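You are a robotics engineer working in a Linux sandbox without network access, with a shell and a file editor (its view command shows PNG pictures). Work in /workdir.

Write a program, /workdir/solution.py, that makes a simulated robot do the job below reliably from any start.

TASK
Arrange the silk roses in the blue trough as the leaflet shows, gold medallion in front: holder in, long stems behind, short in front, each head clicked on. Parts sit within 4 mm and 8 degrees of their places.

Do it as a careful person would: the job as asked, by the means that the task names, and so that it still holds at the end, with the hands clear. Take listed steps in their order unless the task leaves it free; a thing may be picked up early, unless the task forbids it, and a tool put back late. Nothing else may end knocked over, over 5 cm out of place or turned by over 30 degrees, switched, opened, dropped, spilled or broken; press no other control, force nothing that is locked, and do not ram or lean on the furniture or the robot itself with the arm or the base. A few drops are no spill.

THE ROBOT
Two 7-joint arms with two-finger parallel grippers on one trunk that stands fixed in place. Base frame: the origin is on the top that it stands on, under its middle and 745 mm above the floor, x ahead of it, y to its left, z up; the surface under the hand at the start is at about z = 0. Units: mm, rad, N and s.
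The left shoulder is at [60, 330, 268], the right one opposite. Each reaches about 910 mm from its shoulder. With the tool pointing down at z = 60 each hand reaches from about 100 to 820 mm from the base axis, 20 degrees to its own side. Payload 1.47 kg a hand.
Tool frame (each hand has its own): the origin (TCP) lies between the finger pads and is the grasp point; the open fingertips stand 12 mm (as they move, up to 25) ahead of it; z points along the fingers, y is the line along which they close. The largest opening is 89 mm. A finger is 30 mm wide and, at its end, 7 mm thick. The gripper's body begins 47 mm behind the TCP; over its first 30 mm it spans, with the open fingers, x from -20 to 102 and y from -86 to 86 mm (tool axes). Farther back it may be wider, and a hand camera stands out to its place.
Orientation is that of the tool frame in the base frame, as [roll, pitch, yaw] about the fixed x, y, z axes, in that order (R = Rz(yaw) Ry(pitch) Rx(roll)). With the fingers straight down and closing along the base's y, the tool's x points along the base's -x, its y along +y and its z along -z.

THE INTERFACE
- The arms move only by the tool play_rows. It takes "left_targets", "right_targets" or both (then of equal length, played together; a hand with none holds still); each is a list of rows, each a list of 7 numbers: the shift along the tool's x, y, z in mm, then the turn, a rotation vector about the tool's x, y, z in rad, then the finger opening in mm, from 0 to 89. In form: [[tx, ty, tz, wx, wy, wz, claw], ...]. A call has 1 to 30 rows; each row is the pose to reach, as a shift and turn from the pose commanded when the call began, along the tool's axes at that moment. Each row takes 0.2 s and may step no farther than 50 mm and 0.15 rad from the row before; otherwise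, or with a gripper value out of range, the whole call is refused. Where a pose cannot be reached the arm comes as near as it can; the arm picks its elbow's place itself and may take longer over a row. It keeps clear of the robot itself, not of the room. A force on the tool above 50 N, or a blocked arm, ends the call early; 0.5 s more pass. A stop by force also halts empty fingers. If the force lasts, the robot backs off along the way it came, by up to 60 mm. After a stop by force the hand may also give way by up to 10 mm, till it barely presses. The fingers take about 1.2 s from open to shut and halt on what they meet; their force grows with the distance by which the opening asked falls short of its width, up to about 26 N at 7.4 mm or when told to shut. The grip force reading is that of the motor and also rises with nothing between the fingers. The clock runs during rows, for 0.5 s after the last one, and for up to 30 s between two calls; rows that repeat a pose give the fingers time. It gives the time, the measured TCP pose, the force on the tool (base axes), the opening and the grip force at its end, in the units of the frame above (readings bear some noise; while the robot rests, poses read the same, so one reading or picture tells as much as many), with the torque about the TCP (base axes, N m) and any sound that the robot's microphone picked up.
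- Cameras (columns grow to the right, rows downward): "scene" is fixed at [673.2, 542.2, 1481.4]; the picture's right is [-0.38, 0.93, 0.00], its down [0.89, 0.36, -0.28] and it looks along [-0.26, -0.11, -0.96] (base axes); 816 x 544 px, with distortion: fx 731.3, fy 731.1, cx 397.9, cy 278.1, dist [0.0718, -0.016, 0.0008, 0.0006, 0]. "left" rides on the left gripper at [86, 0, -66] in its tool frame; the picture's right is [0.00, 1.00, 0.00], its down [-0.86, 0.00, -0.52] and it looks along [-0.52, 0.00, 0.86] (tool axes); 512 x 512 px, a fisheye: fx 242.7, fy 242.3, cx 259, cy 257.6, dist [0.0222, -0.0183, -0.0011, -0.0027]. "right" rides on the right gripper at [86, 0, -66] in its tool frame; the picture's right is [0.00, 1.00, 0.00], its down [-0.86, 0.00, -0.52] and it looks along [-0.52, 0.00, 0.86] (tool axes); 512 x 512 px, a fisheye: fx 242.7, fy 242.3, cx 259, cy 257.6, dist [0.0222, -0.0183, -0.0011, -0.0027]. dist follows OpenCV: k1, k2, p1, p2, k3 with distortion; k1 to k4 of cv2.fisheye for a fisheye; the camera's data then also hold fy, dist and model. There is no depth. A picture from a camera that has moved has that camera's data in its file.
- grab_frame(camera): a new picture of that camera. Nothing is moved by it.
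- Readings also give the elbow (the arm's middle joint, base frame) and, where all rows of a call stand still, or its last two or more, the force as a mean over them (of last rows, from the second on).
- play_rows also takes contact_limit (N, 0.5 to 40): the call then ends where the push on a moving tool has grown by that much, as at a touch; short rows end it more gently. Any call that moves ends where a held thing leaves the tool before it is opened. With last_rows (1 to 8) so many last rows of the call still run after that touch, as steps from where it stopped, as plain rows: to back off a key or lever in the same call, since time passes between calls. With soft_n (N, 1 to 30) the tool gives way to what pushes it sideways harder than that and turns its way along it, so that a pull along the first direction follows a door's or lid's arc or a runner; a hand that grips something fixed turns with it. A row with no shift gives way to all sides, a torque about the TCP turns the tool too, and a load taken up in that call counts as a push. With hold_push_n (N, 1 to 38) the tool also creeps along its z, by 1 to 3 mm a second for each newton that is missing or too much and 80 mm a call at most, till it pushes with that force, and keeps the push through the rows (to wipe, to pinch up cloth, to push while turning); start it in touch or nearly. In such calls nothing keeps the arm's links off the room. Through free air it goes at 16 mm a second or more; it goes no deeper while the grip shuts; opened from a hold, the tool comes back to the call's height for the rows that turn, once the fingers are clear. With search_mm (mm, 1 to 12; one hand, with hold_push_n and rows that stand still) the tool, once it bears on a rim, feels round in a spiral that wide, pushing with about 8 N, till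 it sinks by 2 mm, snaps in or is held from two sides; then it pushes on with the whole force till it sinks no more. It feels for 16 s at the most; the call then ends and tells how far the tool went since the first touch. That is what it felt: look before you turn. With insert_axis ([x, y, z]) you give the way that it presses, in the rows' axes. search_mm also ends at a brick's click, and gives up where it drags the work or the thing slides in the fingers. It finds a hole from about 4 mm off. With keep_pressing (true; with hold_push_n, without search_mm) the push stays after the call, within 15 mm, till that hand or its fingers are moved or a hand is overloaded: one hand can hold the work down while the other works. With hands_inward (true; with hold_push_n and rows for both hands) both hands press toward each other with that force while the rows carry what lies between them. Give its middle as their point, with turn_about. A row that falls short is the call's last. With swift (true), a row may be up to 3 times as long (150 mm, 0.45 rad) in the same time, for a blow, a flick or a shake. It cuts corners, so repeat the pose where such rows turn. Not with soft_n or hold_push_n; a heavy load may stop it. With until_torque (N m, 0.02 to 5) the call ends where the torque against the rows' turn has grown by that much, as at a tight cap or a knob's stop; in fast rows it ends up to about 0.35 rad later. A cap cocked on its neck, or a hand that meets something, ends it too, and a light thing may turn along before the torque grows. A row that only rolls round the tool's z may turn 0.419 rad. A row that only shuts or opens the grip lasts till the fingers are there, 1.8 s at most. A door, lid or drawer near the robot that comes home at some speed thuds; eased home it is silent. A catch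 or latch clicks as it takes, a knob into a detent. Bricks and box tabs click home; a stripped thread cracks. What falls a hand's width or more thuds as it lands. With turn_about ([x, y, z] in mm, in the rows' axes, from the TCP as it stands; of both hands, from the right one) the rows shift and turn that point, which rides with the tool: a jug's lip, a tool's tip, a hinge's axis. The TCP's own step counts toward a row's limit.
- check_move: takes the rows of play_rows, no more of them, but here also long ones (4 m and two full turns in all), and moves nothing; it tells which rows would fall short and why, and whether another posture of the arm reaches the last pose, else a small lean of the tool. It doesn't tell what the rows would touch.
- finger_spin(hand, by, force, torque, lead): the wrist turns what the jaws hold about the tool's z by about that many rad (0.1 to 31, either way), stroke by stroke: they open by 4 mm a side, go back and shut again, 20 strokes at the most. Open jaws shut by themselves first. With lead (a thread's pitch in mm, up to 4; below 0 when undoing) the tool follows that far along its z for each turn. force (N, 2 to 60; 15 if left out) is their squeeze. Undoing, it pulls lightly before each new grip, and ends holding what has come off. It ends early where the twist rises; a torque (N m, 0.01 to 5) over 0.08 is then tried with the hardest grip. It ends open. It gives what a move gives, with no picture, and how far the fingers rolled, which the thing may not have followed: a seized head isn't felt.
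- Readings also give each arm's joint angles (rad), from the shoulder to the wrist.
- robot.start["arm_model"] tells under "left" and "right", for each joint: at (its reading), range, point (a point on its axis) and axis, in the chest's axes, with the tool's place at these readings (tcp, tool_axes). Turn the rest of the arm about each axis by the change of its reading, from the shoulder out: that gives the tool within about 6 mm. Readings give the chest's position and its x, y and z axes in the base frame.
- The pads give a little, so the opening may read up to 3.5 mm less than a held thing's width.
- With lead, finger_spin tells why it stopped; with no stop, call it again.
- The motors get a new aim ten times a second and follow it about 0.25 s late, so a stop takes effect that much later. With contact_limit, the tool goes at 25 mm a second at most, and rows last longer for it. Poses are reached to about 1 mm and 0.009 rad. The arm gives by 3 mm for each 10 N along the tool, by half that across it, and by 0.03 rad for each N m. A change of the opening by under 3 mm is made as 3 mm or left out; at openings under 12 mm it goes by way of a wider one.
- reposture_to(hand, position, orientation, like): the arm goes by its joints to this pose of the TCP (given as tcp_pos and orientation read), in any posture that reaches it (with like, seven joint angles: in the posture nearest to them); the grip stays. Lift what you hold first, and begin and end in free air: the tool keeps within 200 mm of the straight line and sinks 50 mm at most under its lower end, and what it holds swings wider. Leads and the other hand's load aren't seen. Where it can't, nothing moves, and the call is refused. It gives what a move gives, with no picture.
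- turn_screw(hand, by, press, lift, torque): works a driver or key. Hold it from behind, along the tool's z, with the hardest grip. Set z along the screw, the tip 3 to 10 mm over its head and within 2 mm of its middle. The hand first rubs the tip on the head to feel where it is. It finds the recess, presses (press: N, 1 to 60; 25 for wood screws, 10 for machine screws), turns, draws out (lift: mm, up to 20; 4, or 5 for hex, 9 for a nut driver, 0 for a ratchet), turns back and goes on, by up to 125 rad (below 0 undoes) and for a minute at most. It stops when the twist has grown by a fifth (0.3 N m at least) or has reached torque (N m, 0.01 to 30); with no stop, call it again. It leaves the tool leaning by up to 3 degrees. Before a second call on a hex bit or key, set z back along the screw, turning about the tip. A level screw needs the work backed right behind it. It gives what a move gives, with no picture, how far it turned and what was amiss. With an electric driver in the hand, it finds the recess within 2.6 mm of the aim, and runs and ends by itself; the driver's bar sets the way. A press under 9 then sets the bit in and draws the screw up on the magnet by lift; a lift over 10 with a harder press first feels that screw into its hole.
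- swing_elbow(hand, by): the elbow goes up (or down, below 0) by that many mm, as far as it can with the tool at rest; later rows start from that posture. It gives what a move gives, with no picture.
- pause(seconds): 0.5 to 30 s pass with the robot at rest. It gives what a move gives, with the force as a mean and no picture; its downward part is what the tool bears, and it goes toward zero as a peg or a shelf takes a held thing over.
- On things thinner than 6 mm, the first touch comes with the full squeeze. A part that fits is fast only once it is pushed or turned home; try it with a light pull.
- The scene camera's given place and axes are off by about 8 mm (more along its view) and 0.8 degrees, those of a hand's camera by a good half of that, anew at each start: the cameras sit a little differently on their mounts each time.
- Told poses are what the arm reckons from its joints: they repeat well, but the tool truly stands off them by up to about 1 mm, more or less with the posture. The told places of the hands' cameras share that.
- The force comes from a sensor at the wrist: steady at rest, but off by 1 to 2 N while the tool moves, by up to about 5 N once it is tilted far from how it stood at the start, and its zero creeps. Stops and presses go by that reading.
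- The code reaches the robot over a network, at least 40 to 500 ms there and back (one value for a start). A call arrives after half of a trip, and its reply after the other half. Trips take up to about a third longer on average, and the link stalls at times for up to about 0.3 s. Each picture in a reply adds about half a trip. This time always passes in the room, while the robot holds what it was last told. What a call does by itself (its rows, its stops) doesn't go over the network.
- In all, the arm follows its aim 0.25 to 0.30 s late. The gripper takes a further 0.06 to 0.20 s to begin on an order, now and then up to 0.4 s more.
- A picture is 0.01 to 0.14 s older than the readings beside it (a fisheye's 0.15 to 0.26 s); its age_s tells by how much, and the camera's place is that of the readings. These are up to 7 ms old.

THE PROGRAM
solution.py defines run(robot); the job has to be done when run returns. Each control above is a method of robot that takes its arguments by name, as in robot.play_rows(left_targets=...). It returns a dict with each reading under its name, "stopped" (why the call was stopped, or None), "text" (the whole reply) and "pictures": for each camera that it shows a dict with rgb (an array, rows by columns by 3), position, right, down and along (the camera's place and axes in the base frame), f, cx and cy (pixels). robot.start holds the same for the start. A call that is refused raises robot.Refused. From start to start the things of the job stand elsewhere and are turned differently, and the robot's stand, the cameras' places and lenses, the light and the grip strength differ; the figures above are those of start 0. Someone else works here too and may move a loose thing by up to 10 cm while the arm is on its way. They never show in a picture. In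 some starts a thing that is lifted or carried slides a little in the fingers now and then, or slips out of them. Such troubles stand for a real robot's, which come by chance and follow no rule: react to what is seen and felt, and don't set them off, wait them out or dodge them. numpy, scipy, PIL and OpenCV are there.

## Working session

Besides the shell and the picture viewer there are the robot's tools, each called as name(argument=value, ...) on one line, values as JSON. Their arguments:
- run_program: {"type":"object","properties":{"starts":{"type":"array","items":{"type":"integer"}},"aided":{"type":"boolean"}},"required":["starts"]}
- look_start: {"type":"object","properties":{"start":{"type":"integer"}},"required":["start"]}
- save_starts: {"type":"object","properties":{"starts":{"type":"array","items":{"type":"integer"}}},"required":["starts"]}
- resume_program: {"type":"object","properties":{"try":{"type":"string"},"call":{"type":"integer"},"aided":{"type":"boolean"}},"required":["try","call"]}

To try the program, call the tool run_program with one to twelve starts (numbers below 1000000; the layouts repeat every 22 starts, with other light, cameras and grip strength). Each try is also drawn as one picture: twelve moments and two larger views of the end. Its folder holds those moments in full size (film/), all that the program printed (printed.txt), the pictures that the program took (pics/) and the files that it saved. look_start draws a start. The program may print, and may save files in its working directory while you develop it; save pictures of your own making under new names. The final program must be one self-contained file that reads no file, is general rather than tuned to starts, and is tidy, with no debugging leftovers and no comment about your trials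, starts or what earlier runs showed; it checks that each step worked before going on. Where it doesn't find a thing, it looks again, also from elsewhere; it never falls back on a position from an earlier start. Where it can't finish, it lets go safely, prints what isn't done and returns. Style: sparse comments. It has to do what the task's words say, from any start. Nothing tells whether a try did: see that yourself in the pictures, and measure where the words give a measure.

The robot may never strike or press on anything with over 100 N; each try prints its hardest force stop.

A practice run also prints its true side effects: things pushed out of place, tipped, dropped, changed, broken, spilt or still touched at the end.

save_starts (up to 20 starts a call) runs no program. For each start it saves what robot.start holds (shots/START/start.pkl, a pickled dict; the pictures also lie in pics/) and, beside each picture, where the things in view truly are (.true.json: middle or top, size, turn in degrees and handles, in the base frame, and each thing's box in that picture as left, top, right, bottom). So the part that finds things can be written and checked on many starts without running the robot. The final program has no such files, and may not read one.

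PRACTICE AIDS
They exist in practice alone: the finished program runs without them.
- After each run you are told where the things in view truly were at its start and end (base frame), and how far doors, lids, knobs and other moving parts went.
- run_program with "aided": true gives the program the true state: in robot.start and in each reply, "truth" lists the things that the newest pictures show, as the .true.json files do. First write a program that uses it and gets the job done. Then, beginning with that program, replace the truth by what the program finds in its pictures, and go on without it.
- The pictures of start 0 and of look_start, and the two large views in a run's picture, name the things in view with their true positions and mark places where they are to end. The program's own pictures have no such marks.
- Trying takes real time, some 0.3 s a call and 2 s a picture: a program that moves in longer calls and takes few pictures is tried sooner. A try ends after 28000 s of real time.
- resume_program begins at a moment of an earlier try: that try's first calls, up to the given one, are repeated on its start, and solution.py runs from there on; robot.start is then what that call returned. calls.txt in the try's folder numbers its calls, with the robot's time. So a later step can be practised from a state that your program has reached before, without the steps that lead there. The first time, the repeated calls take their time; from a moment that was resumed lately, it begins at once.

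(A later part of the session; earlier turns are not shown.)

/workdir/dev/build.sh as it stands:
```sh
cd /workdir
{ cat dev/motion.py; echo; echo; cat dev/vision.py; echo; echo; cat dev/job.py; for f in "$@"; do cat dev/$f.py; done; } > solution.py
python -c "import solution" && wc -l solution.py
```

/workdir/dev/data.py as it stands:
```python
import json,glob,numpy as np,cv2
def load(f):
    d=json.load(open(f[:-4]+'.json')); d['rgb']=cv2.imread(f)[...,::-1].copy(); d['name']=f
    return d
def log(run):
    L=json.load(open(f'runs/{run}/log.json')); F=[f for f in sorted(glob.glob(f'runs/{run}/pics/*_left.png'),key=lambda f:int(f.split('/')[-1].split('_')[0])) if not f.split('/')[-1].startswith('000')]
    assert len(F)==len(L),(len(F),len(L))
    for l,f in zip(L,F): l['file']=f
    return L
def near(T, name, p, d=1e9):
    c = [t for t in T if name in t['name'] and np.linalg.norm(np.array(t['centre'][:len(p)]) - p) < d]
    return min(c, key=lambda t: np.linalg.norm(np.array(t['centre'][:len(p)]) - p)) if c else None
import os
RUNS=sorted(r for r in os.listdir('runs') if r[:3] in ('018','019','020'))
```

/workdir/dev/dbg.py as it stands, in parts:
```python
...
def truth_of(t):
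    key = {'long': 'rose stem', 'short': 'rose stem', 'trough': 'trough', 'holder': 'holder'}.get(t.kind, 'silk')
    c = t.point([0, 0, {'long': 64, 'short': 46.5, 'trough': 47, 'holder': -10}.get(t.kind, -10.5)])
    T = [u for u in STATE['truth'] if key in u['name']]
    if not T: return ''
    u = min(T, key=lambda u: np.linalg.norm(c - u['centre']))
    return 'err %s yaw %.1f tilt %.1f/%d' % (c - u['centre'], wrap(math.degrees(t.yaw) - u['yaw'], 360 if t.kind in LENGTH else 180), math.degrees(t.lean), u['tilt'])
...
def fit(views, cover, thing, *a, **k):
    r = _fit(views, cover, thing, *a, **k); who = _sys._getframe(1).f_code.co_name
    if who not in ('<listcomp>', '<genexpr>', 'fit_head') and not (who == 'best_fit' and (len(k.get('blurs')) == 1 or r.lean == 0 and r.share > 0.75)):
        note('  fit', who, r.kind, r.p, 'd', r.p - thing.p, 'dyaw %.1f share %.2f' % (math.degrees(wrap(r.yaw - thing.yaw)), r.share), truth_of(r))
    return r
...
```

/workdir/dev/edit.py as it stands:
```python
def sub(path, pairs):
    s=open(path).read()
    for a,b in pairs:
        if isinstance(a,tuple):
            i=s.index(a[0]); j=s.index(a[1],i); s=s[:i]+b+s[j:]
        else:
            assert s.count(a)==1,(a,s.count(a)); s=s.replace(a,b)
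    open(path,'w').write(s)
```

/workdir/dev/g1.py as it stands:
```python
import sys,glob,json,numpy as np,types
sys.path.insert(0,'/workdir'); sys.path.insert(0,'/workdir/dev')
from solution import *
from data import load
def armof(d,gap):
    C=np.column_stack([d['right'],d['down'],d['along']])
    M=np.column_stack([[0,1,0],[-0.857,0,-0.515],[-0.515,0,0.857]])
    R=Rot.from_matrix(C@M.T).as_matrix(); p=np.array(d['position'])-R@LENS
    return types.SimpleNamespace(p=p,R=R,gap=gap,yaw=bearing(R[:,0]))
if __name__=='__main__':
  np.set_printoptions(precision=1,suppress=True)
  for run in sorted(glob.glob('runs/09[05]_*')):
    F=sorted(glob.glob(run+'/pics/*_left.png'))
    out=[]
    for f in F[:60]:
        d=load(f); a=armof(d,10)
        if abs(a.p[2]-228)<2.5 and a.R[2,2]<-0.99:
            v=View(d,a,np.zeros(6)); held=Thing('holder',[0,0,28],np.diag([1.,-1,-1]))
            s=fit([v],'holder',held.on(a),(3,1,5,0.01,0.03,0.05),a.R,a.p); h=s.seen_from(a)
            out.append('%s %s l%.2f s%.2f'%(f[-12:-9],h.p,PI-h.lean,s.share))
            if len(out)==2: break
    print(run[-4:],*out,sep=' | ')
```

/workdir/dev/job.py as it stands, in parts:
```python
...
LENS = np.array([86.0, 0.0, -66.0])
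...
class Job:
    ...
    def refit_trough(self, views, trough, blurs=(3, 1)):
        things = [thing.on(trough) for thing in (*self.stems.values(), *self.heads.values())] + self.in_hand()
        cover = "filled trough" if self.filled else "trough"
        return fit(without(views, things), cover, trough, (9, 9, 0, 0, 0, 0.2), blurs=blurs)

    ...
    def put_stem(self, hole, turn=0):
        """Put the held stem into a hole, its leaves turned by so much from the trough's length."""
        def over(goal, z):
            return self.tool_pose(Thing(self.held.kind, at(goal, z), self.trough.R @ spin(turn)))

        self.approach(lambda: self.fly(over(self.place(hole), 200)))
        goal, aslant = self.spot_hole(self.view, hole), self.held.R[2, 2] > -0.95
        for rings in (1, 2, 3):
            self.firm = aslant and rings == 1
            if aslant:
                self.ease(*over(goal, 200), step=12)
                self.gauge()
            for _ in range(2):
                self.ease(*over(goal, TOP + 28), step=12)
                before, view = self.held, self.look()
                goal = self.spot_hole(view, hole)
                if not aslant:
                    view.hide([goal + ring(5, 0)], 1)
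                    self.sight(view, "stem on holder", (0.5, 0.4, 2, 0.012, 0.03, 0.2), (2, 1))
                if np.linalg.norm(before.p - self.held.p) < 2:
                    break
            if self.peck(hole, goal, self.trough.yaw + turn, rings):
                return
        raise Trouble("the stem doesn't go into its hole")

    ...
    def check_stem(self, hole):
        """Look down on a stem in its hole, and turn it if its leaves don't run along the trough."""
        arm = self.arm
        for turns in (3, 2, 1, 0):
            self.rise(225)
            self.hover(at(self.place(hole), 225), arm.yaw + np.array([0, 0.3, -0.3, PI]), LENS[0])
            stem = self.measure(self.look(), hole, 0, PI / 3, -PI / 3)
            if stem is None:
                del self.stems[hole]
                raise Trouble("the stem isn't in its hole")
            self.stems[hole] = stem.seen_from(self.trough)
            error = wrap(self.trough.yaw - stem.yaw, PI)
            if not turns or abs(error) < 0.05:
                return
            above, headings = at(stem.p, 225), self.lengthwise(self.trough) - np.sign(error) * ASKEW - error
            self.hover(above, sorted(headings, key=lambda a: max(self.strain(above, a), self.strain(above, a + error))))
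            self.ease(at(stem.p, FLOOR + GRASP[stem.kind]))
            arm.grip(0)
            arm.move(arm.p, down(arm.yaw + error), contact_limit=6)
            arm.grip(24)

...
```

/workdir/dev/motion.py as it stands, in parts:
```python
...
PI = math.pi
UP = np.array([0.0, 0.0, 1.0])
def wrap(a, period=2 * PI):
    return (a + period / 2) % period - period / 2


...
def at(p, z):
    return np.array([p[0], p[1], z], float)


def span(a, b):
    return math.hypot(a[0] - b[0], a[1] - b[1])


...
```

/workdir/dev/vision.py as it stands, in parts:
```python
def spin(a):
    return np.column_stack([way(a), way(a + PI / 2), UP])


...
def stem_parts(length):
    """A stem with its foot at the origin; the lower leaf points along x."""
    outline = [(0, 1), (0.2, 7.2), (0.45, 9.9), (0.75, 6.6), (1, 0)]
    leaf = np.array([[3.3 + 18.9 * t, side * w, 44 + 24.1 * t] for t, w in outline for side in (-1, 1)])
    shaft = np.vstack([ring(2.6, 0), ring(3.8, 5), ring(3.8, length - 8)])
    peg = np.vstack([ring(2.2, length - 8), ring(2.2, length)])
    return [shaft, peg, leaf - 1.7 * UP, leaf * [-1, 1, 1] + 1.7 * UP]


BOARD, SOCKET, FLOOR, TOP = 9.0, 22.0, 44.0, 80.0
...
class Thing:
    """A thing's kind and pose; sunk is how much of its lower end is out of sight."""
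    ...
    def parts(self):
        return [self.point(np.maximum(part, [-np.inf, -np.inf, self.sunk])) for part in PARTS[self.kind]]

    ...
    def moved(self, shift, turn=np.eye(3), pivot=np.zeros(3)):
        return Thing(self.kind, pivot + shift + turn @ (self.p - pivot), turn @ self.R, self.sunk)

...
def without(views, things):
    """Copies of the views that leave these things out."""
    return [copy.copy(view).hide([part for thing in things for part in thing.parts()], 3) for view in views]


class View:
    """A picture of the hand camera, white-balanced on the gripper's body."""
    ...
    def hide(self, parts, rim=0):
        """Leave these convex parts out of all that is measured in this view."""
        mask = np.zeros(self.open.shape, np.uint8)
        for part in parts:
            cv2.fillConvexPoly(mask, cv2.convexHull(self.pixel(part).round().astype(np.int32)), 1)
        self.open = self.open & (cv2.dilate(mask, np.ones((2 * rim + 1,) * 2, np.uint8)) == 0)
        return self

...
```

```bash
cd /workdir && for r in 2228 2229 2230 2232; do echo == $r; grep -E "fit sight_holder|TROUBLE|take holder|put_holder" runs/096_start$r/dbg.txt | cut -c1-200; grep -E "look .*(check_stem)" runs/096_start$r/dbg.txt | wc -l; done; grep -n -B12 -A12 TROUBLE runs/096_start2229/dbg.txt | cut -c1-220
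```

```text
== 2228
 101.0 look 18 pick_holder<put_holder [446.5 337.4 150.3] 1.55 89.0
 109.6 take holder [ 0.54 -0.   27.6 ] gap 9.9
 109.6   fit sight_holder holder [446.27 337.36  52.25] d [ 0.04 -0.05 -0.75] dyaw 0.1 share 0.99 err [ 0.24  0.41 -0.75] yaw -0.2 tilt 0.3/0
 114.5 look 20 track<put_holder [445.1 336.9 228.5] 1.55 9.9
 119.4 look 21 sight_holder<put_holder [303.5 350.7 228.3] 1.62 9.9
 119.4   fit sight_holder holder [303.36 350.9  200.06] d [-0.13 -0.17  0.1 ] dyaw -0.1 share 0.98 err [-0.49 -0.06 -0.94] yaw -0.1 tilt 0.9/0
 123.3 look 22 sight_holder<put_holder [304.4 350.2 177.9] 1.62 9.9
 123.3   fit sight_holder holder [303.58 350.41 149.7 ] d [-0.43  0.05  0.04] dyaw -0.1 share 0.98 err [-0.34  0.42 -1.3 ] yaw -0.2 tilt 0.5/1
 138.4 put_holder 
6
== 2229
  78.2 look 18 pick_holder<put_holder [455.3 376.2 150.2] 1.29 88.9
  84.5 take holder [-0.73 -0.   28.2 ] gap 9.9
  84.5   fit sight_holder holder [456.08 375.9   52.64] d [-0.18 -0.41 -0.36] dyaw -0.4 share 0.99 err [ 0.13 -0.04 -0.36] yaw -0.1 tilt 0.5/0
  88.8 TROUBLE it slipped out of the fingers (holder)
 101.2 look 21 pick_holder<put_holder [455.4 376.2 150.3] 1.29 88.5
 107.5 take holder [-0.13 -0.   28.2 ] gap 9.9
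 107.5   fit sight_holder holder [456.17 376.13  52.57] d [-0.07 -0.54 -0.43] dyaw -0.7 share 0.99 err [ 0.28  0.17 -0.43] yaw -0.8 tilt 0.7/0
 111.2 look 23 track<put_holder [456.6 377.  228.7] 1.28 9.9
 114.8 look 24 sight_holder<put_holder [310.3 347.3 228.1] 1.6 9.9
 114.8   fit sight_holder holder [310.91 346.64 199.62] d [0.55 0.07 0.14] dyaw 0.3 share 0.99 err [ 0.88 -0.39 -0.38] yaw -0.4 tilt 0.3/0
 117.9 look 25 sight_holder<put_holder [309.2 348.1 178.5] 1.6 9.9
 117.9   fit sight_holder holder [309.95 347.33 149.89] d [-0.06 -0.29 -0.13] dyaw -0.2 share 0.99 err [ 0.92 -0.62 -0.11] yaw -0.6 tilt 0.3/0
 130.8 put_holder 
14
== 2230
  77.3 look 18 pick_holder<put_holder [452.  278.7 149.7] 1.57 88.8
  83.3 take holder [-0.07 -0.   28.3 ] gap 9.9
  83.3   fit sight_holder holder [452.31 279.22  52.74] d [ 0.25 -0.22 -0.26] dyaw -0.0 share 0.99 err [ 0.3   1.29 -0.26] yaw 0.2 tilt 0.4/0
  86.8 look 20 track<put_holder [451.7 278.6 228.3] 1.57 9.9
  90.3 look 21 sight_holder<put_holder [306.5 279.3 228.3] 1.57 9.9
  90.3   fit sight_holder holder [306.84 278.95 199.48] d [ 0.07  0.05 -0.26] dyaw 0.0 share 0.99 err [-0.11  1.04 -0.52] yaw 0.3 tilt 0.6/0
  93.2 look 22 sight_holder<put_holder [307.4 279.  178.4] 1.57 9.9
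  93.2   fit sight_holder holder [307.18 278.68 149.52] d [-0.33  0.12 -0.06] dyaw -0.1 share 0.99 err [ 0.17  0.73 -0.48] yaw 0.2 tilt 0.3/0
 103.5 put_holder 
7
== 2232
  87.4 look 19 pick_holder<put_holder [419.1 310.2 149.4] 1.61 88.7
  93.9 take holder [-0.41  0.   28.2 ] gap 10.1
  93.9   fit sight_holder holder [419.7  310.78  52.54] d [ 0.15  0.19 -0.47] dyaw -0.2 share 0.99 err [-0.37 -0.21 -0.46] yaw -0.2 tilt 0.4/0
  97.7 look 21 track<put_holder [420.2 310.8 228.3] 1.61 10.1
 101.5 look 22 sight_holder<put_holder [256.6 327.7 228.2] 1.83 10.1
 101.5   fit sight_holder holder [256.55 327.3  199.63] d [-0.2  -0.29  0.09] dyaw 0.1 share 0.98 err [-0.51 -0.67 -0.37] yaw -0.1 tilt 0.4/0
 104.6 look 23 sight_holder<put_holder [257.  327.2 178.6] 1.83 10.1
 104.6   fit sight_holder holder [257.15 326.77 149.83] d [ 0.1   0.14 -0.21] dyaw -0.0 share 0.98 err [ 0.2  -0.25 -0.17] yaw -0.1 tilt 0.3/0
 117.9 put_holder 
9
20-  66.1   fit refit_trough trough [310.02 347.42   0.  ] d [ 0.37 -0.48  0.  ] dyaw -0.3 share 0.97 err [1.02 0.42 0.  ] yaw -0.4 tilt 0.0/0
21-  66.1   fit refit_trough trough [310.02 347.42   0.  ] d [ 0.37 -0.48  0.  ] dyaw -0.3 share 0.97 err [1.02 0.42 0.  ] yaw -0.4 tilt 0.0/0
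22-  68.5 look 16 find_front<prepare [385.8 308.7 214.7] 0.53 88.9
23-  68.5 prepare [ 1.27  3.02  1.94 -5.8  -8.82 -4.72] trough [310.02 347.42   0.  ] 91.6
24-  72.0 look 17 track<approach [311.2 287.8 214.7] 1.6 88.9
25-  72.0   fit refit_trough trough [309.89 347.33   0.  ] d [-0.13 -0.1   0.  ] dyaw -0.1 share 0.97 err [0.89 0.33 0.  ] yaw -0.5 tilt 0.0/0
26-  72.0   fit refit_trough trough [309.89 347.33   0.  ] d [-0.13 -0.1   0.  ] dyaw -0.1 share 0.97 err [0.89 0.33 0.  ] yaw -0.5 tilt 0.0/0
27-  78.2 look 18 pick_holder<put_holder [455.3 376.2 150.2] 1.29 88.9
28-  84.5 take holder [-0.73 -0.   28.2 ] gap 9.9
29-  84.5 look 19 sight_holder<pick_holder [456.5 376.8  81.2] 1.29 9.9
30-  84.5   fit sight_holder holder [456.08 375.9   52.64] d [-0.18 -0.41 -0.36] dyaw -0.4 share 0.99 err [ 0.13 -0.04 -0.36] yaw -0.1 tilt 0.5/0
31-  87.1   X [456.3 376.2 112.8] [ 0.   0.5 -0.3] ['stopped in row 1 (left hand): the held thing left the tool; the commanded pose is now the measured one']
32:  88.8 TROUBLE it slipped out of the fingers (holder)
33-  95.0 look 20 track<approach [311.1 287.4 214.5] 1.6 88.5
34-  95.0   fit refit_trough trough [310.05 347.25   0.  ] d [ 0.17 -0.08  0.  ] dyaw 0.1 share 0.98 err [1.05 0.25 0.  ] yaw -0.4 tilt 0.0/0
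35-  95.0   fit refit_trough trough [310.05 347.25   0.  ] d [ 0.17 -0.08  0.  ] dyaw 0.1 share 0.98 err [1.05 0.25 0.  ] yaw -0.4 tilt 0.0/0
36- 101.2 look 21 pick_holder<put_holder [455.4 376.2 150.3] 1.29 88.5
37- 107.5 take holder [-0.13 -0.   28.2 ] gap 9.9
38- 107.5 look 22 sight_holder<pick_holder [456.2 376.7  81.2] 1.28 9.9
39- 107.5   fit sight_holder holder [456.17 376.13  52.57] d [-0.07 -0.54 -0.43] dyaw -0.7 share 0.99 err [ 0.28  0.17 -0.43] yaw -0.8 tilt 0.7/0
40- 111.2 lift [ 0.   0.1 -1.4]
41- 111.2 look 23 track<put_holder [456.6 377.  228.7] 1.28 9.9
42- 111.2   fit refit_trough trough [307.5  347.53   0.  ] d [-2.55  0.28  0.  ] dyaw 0.3 share 0.98 err [-1.5   0.53 -0.  ] yaw -0.1 tilt 0.0/0
43- 114.8 look 24 sight_holder<put_holder [310.3 347.3 228.1] 1.6 9.9
44- 114.8   fit sight_holder holder [310.91 346.64 199.62] d [0.55 0.07 0.14] dyaw 0.3 share 0.99 err [ 0.88 -0.39 -0.38] yaw -0.4 tilt 0.3/0
```

```bash
cd /workdir && cat > dev/g4.py <<'EOF'
import sys,glob,json
sys.path.insert(0,'/workdir/dev')
from g1 import *
from data import log,near
def cases(runs):
  for run in runs:
    try: L=log(run)
    except Exception as e: continue
    for l in L:
        if l['tag'].startswith('check_stem'):
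            a=types.SimpleNamespace(p=np.array(l['p']),R=np.array(l['R']),gap=l['gap'])
            c=a.p+a.R@LENS; t=near(l['truth'],'rose stem',c[:2],30); tr=near(l['truth'],'trough',c[:2])
            if t and tr and t['tilt']<5: yield run,l,a,t,tr
if __name__=='__main__':
  for run,l,a,t,tr in cases(sys.argv[1:]):
    v=View(load(l['file']),a,np.array(l['mount']))
    P=[Thing(k,p,np.array(R),TOP-FLOOR) for k,p,R in l['placed']]; s=min(P,key=lambda s:span(s.p,t['centre']))
    v.hide([part for th in P if th is not s for part in th.parts()],2)
    f=max((fit([v],'stem on holder',s.moved(0,spin(u),s.p),(2,2,0,0,0,.3)) for u in (0,PI/3,-PI/3)),key=lambda f:f.gain)
    print(run[-4:],l['file'][-12:-9],s.kind,'true %d'%wrap(t['yaw']-tr['yaw'],180),'fit %.1f'%wrap(np.degrees(f.yaw)-tr['yaw'],180),'share %.2f'%f.share)
EOF
python dev/g4.py 096_start2228 096_start2229 096_start2230 096_start2232
```

```text
2228 145 long true -1 fit -1.5 share 0.99
2228 174 long true 0 fit -1.7 share 0.99
2228 205 long true -1 fit -2.0 share 0.99
2228 250 short true 0 fit -1.3 share 1.00
2228 277 short true 0 fit -0.8 share 0.99
2228 306 short true 0 fit -1.2 share 0.99
2229 160 long true 1 fit -0.5 share 0.98
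2229 190 long true 12 fit 11.2 share 0.99
2229 199 long true 1 fit -2.2 share 0.99
2229 228 long true 9 fit 7.6 share 0.99
2229 237 long true 1 fit -1.6 share 0.99
2229 266 short true 0 fit -1.0 share 0.99
2229 303 short true 0 fit -0.3 share 1.00
2229 339 short true 0 fit 0.1 share 1.00
2229 344 long true 0 fit -0.9 share 0.99
2229 349 long true 1 fit -0.1 share 1.00
2229 355 long true 1 fit 0.6 share 1.00
2229 360 short true 1 fit -0.2 share 0.99
2229 365 short true 0 fit -0.8 share 1.00
2229 370 short true 0 fit -0.1 share 0.99
2230 159 long true 0 fit -0.8 share 0.99
2230 193 long true 0 fit -1.3 share 0.99
2230 228 long true 0 fit -0.8 share 0.99
2230 265 short true 0 fit -1.2 share 0.99
2230 296 short true 17 fit 17.7 share 1.00
2230 305 short true -1 fit -1.2 share 1.00
2230 337 short true 0 fit -0.3 share 0.99
2232 152 long true 0 fit -1.5 share 0.99
2232 192 long true 7 fit 5.7 share 0.99
2232 201 long true 1 fit -0.9 share 0.97
2232 232 long true -1 fit -2.5 share 0.99
2232 262 short true 0 fit -3.2 share 0.99
2232 270 short true 3 fit 2.7 share 0.99
2232 305 short true 0 fit -3.2 share 1.00
2232 313 short true 3 fit -0.6 share 1.00
2232 342 short true 0 fit -2.8 share 0.99
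```

```bash
cd /workdir && cat > dev/g5.py <<'EOF'
import sys,os,pickle
sys.path.insert(0,'/workdir/dev')
from g4 import *
from multiprocessing import Pool
cv2.setNumThreads(1)
def one(run):
  out=[]
  for run,l,a,t,tr in cases([run]):
    try:
      v=View(load(l['file']),a,np.array(l['mount']))
      P=[Thing(k,p,np.array(R),TOP-FLOOR) for k,p,R in l['placed']]; s=min(P,key=lambda s:span(s.p,t['centre']))
    except Exception: continue
    v0=copy.copy(v)
    v.hide([part for th in P if th is not s for part in th.parts()],2)
    s=Thing(s.kind,s.p,spin(np.radians(tr['yaw'])+PI*round((s.yaw-np.radians(tr['yaw']))/PI)),s.sunk)
    f=fit([v],'stem on holder',s,(2,2,0,0,0,.3))
    g=fit([v],'stem on holder',f,(2,2,0,0,0,.3),blurs=(1,1))
    T=fit(without([v0],P),'filled trough',Thing('trough',at(tr['centre'],0),spin(np.radians(tr['yaw']))),(9,9,0,0,0,.2))
    out.append((run,s.kind,wrap(t['yaw']-tr['yaw'],180),wrap(np.degrees(f.yaw)-t['yaw'],180),wrap(np.degrees(g.yaw)-t['yaw'],180),wrap(np.degrees(a.yaw)-t['yaw'],360),wrap(np.degrees(T.yaw)-tr['yaw'],180),wrap(np.degrees(s.yaw)-t['yaw'],360),np.degrees(a.yaw)))
  return out
if __name__=='__main__':
  runs=[r for r in sorted(os.listdir('runs')) if r[:3]>='060' and os.path.exists(f'runs/{r}/log.json')]
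  R=sum(Pool(os.cpu_count()).map(one,runs),[]); pickle.dump(R,open('dev/g5.pkl','wb')); print(len(runs),len(R))
EOF
nproc; time python dev/g5.py; python - <<'EOF'
import pickle,numpy as np
R=[r for r in pickle.load(open('/workdir/dev/g5.pkl','rb')) if abs(r[2])<20]
A=np.array([r[2:] for r in R]); K=np.array([r[1] for r in R])
for k in ('long','short'):
    m=K==k; print(k,m.sum(),'fit',A[m,1].mean().round(2),A[m,1].std().round(2),'refit',A[m,2].mean().round(2),A[m,2].std().round(2),'trough',A[m,4].mean().round(2),A[m,4].std().round(2), np.percentile(A[m,1],[1,5,50,95,99]).round(1))
for lo in range(-180,180,30):
    m=(A[:,3]>=lo)&(A[:,3]<lo+30)
    if m.sum(): print('rel',lo,m.sum(),A[m,1].mean().round(2),A[m,1].std().round(2))
for lo in range(-180,180,30):
    m=(A[:,6]>=lo)&(A[:,6]<lo+30)
    if m.sum(): print('abs',lo,m.sum(),A[m,1].mean().round(2),A[m,1].std().round(2))
for lo,hi in ((-20,-6),(-6,-2),(-2,3),(3,7),(7,20)):
    m=(A[:,0]>=lo)&(A[:,0]<hi)
    if m.sum(): print('true',lo,hi,m.sum(),A[m,1].mean().round(2),A[m,1].std().round(2))
print('flipped', [(A[m,1].mean().round(2),m.sum()) for m in (abs(A[:,5])>90,abs(A[:,5])<90)])
EOF
```

```text
2multiprocessing.pool.RemoteTraceback: 
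"""
Traceback (most recent call last):
  File "/workdir/dev/g5.py", line 19, in one
    out.append((run,s.kind,wrap(t['yaw']-tr['yaw'],180),wrap(np.degrees(f.yaw)-t['yaw'],180),wrap(np.degrees(g.yaw)-t['yaw'],180),wrap(np.degrees(a.yaw)-t['yaw'],360),wrap(np.degrees(T.yaw)-tr['yaw'],180),wrap(np.degrees(s.yaw)-t['yaw'],360),np.degrees(a.yaw)))
                                                                                                                                                  ^^^^^
AttributeError: 'types.SimpleNamespace' object has no attribute 'yaw'
"""

The above exception was the direct cause of the following exception:

Traceback (most recent call last):
  File "/workdir/dev/g5.py", line 23, in <module>
    R=sum(Pool(os.cpu_count()).map(one,runs),[]); pickle.dump(R,open('dev/g5.pkl','wb')); print(len(runs),len(R))
          ~~~~~~~~~~~~~~~~~~~~~~~~^^^^^^^^^^
AttributeError: 'types.SimpleNamespace' object has no attribute 'yaw'

real	0m0.965s
user	0m1.213s
sys	0m0.148s
Traceback (most recent call last):
  File "<stdin>", line 2, in <module>
FileNotFoundError: [Errno 2] No such file or directory: '/workdir/dev/g5.pkl'
```

```bash
cd /workdir && sed -i "s/gap=l\['gap'\])/gap=l['gap'],yaw=l['yaw'])/" dev/g4.py; cat > dev/g6.py <<'EOF'
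import pickle,numpy as np
R=[r for r in pickle.load(open('/workdir/dev/g5.pkl','rb')) if abs(r[2])<20]
A=np.array([r[2:] for r in R]); K=np.array([r[1] for r in R])
for k in ('long','short'):
    m=K==k; print(k,m.sum(),'fit',A[m,1].mean().round(2),A[m,1].std().round(2),'refit',A[m,2].mean().round(2),A[m,2].std().round(2),'trough',A[m,4].mean().round(2),A[m,4].std().round(2), np.percentile(A[m,1],[1,5,50,95,99]).round(1))
for lo in range(-180,180,30):
    m=(A[:,3]>=lo)&(A[:,3]<lo+30)
    if m.sum(): print('rel',lo,m.sum(),A[m,1].mean().round(2),A[m,1].std().round(2))
for lo in range(-180,180,30):
    m=(A[:,6]>=lo)&(A[:,6]<lo+30)
    if m.sum(): print('abs',lo,m.sum(),A[m,1].mean().round(2),A[m,1].std().round(2))
for lo,hi in ((-20,-6),(-6,-2),(-2,3),(3,7),(7,20)):
    m=(A[:,0]>=lo)&(A[:,0]<hi)
    if m.sum(): print('true',lo,hi,m.sum(),A[m,1].mean().round(2),A[m,1].std().round(2))
print('flipped', [(A[m,1].mean().round(2),m.sum()) for m in (abs(A[:,5])>90,abs(A[:,5])<90)])
EOF
time python dev/g5.py; python dev/g6.py
```

```text
104 940
long 491 fit -0.98 0.62 refit -0.93 0.61 trough -0.05 0.3 [-2.5 -2.  -0.9 -0.   0.3]
short 447 fit -0.89 0.73 refit -0.84 0.72 trough -0.04 0.32 [-3.5 -2.4 -0.8  0.1  0.4]
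rel -180 71 -0.85 0.74
rel -30 120 -0.96 0.53
rel 0 670 -0.92 0.68
rel 150 77 -1.16 0.74
abs -180 7 -1.93 0.68
abs -120 17 -0.96 0.77
abs -90 49 -0.68 0.81
abs -60 52 -2.13 0.78
abs 30 18 -1.04 0.38
abs 60 169 -0.81 0.65
abs 90 607 -0.87 0.54
abs 120 19 -1.12 0.85
true -20 -6 11 -0.76 0.86
true -6 -2 24 -0.42 0.44
true -2 3 853 -0.92 0.66
true 3 7 20 -1.54 0.75
true 7 20 30 -1.42 0.58
flipped [(np.float64(-0.87), np.int64(37)), (np.float64(-0.94), np.int64(901))]
real	0m36.753s
user	0m57.957s
sys	0m3.658s
```

```bash
cd /workdir/dev && cp vision.py vision_v7.bak && PYTHONPATH=.:$PYTHONPATH python - <<'EOF'
from edit import sub
sub('vision.py', [('side * w, 44', 'side * w - 0.2, 44'), ('leaf * [-1, 1, 1] + 1.7 * UP', 'leaf * [-1, -1, 1] + 1.7 * UP')])
sub('job.py', [('abs(error) < 0.05', 'abs(error) < 0.06')])
EOF
cd .. && sh dev/build.sh && python dev/g5.py && python dev/g6.py | head -2
```

```text
1480 solution.py
104 940
long 491 fit -0.12 0.61 refit -0.09 0.6 trough -0.05 0.3 [-1.5 -1.2 -0.1  0.9  1.1]
short 447 fit -0.03 0.73 refit 0.02 0.73 trough -0.04 0.32 [-2.5 -1.4  0.1  0.9  1.2]
```

```bash
cd /workdir && sh dev/build.sh && cp solution.py dev/solution_v8.bak && awk 'length>120' solution.py | wc -l
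```

```text
1480 solution.py
0
```

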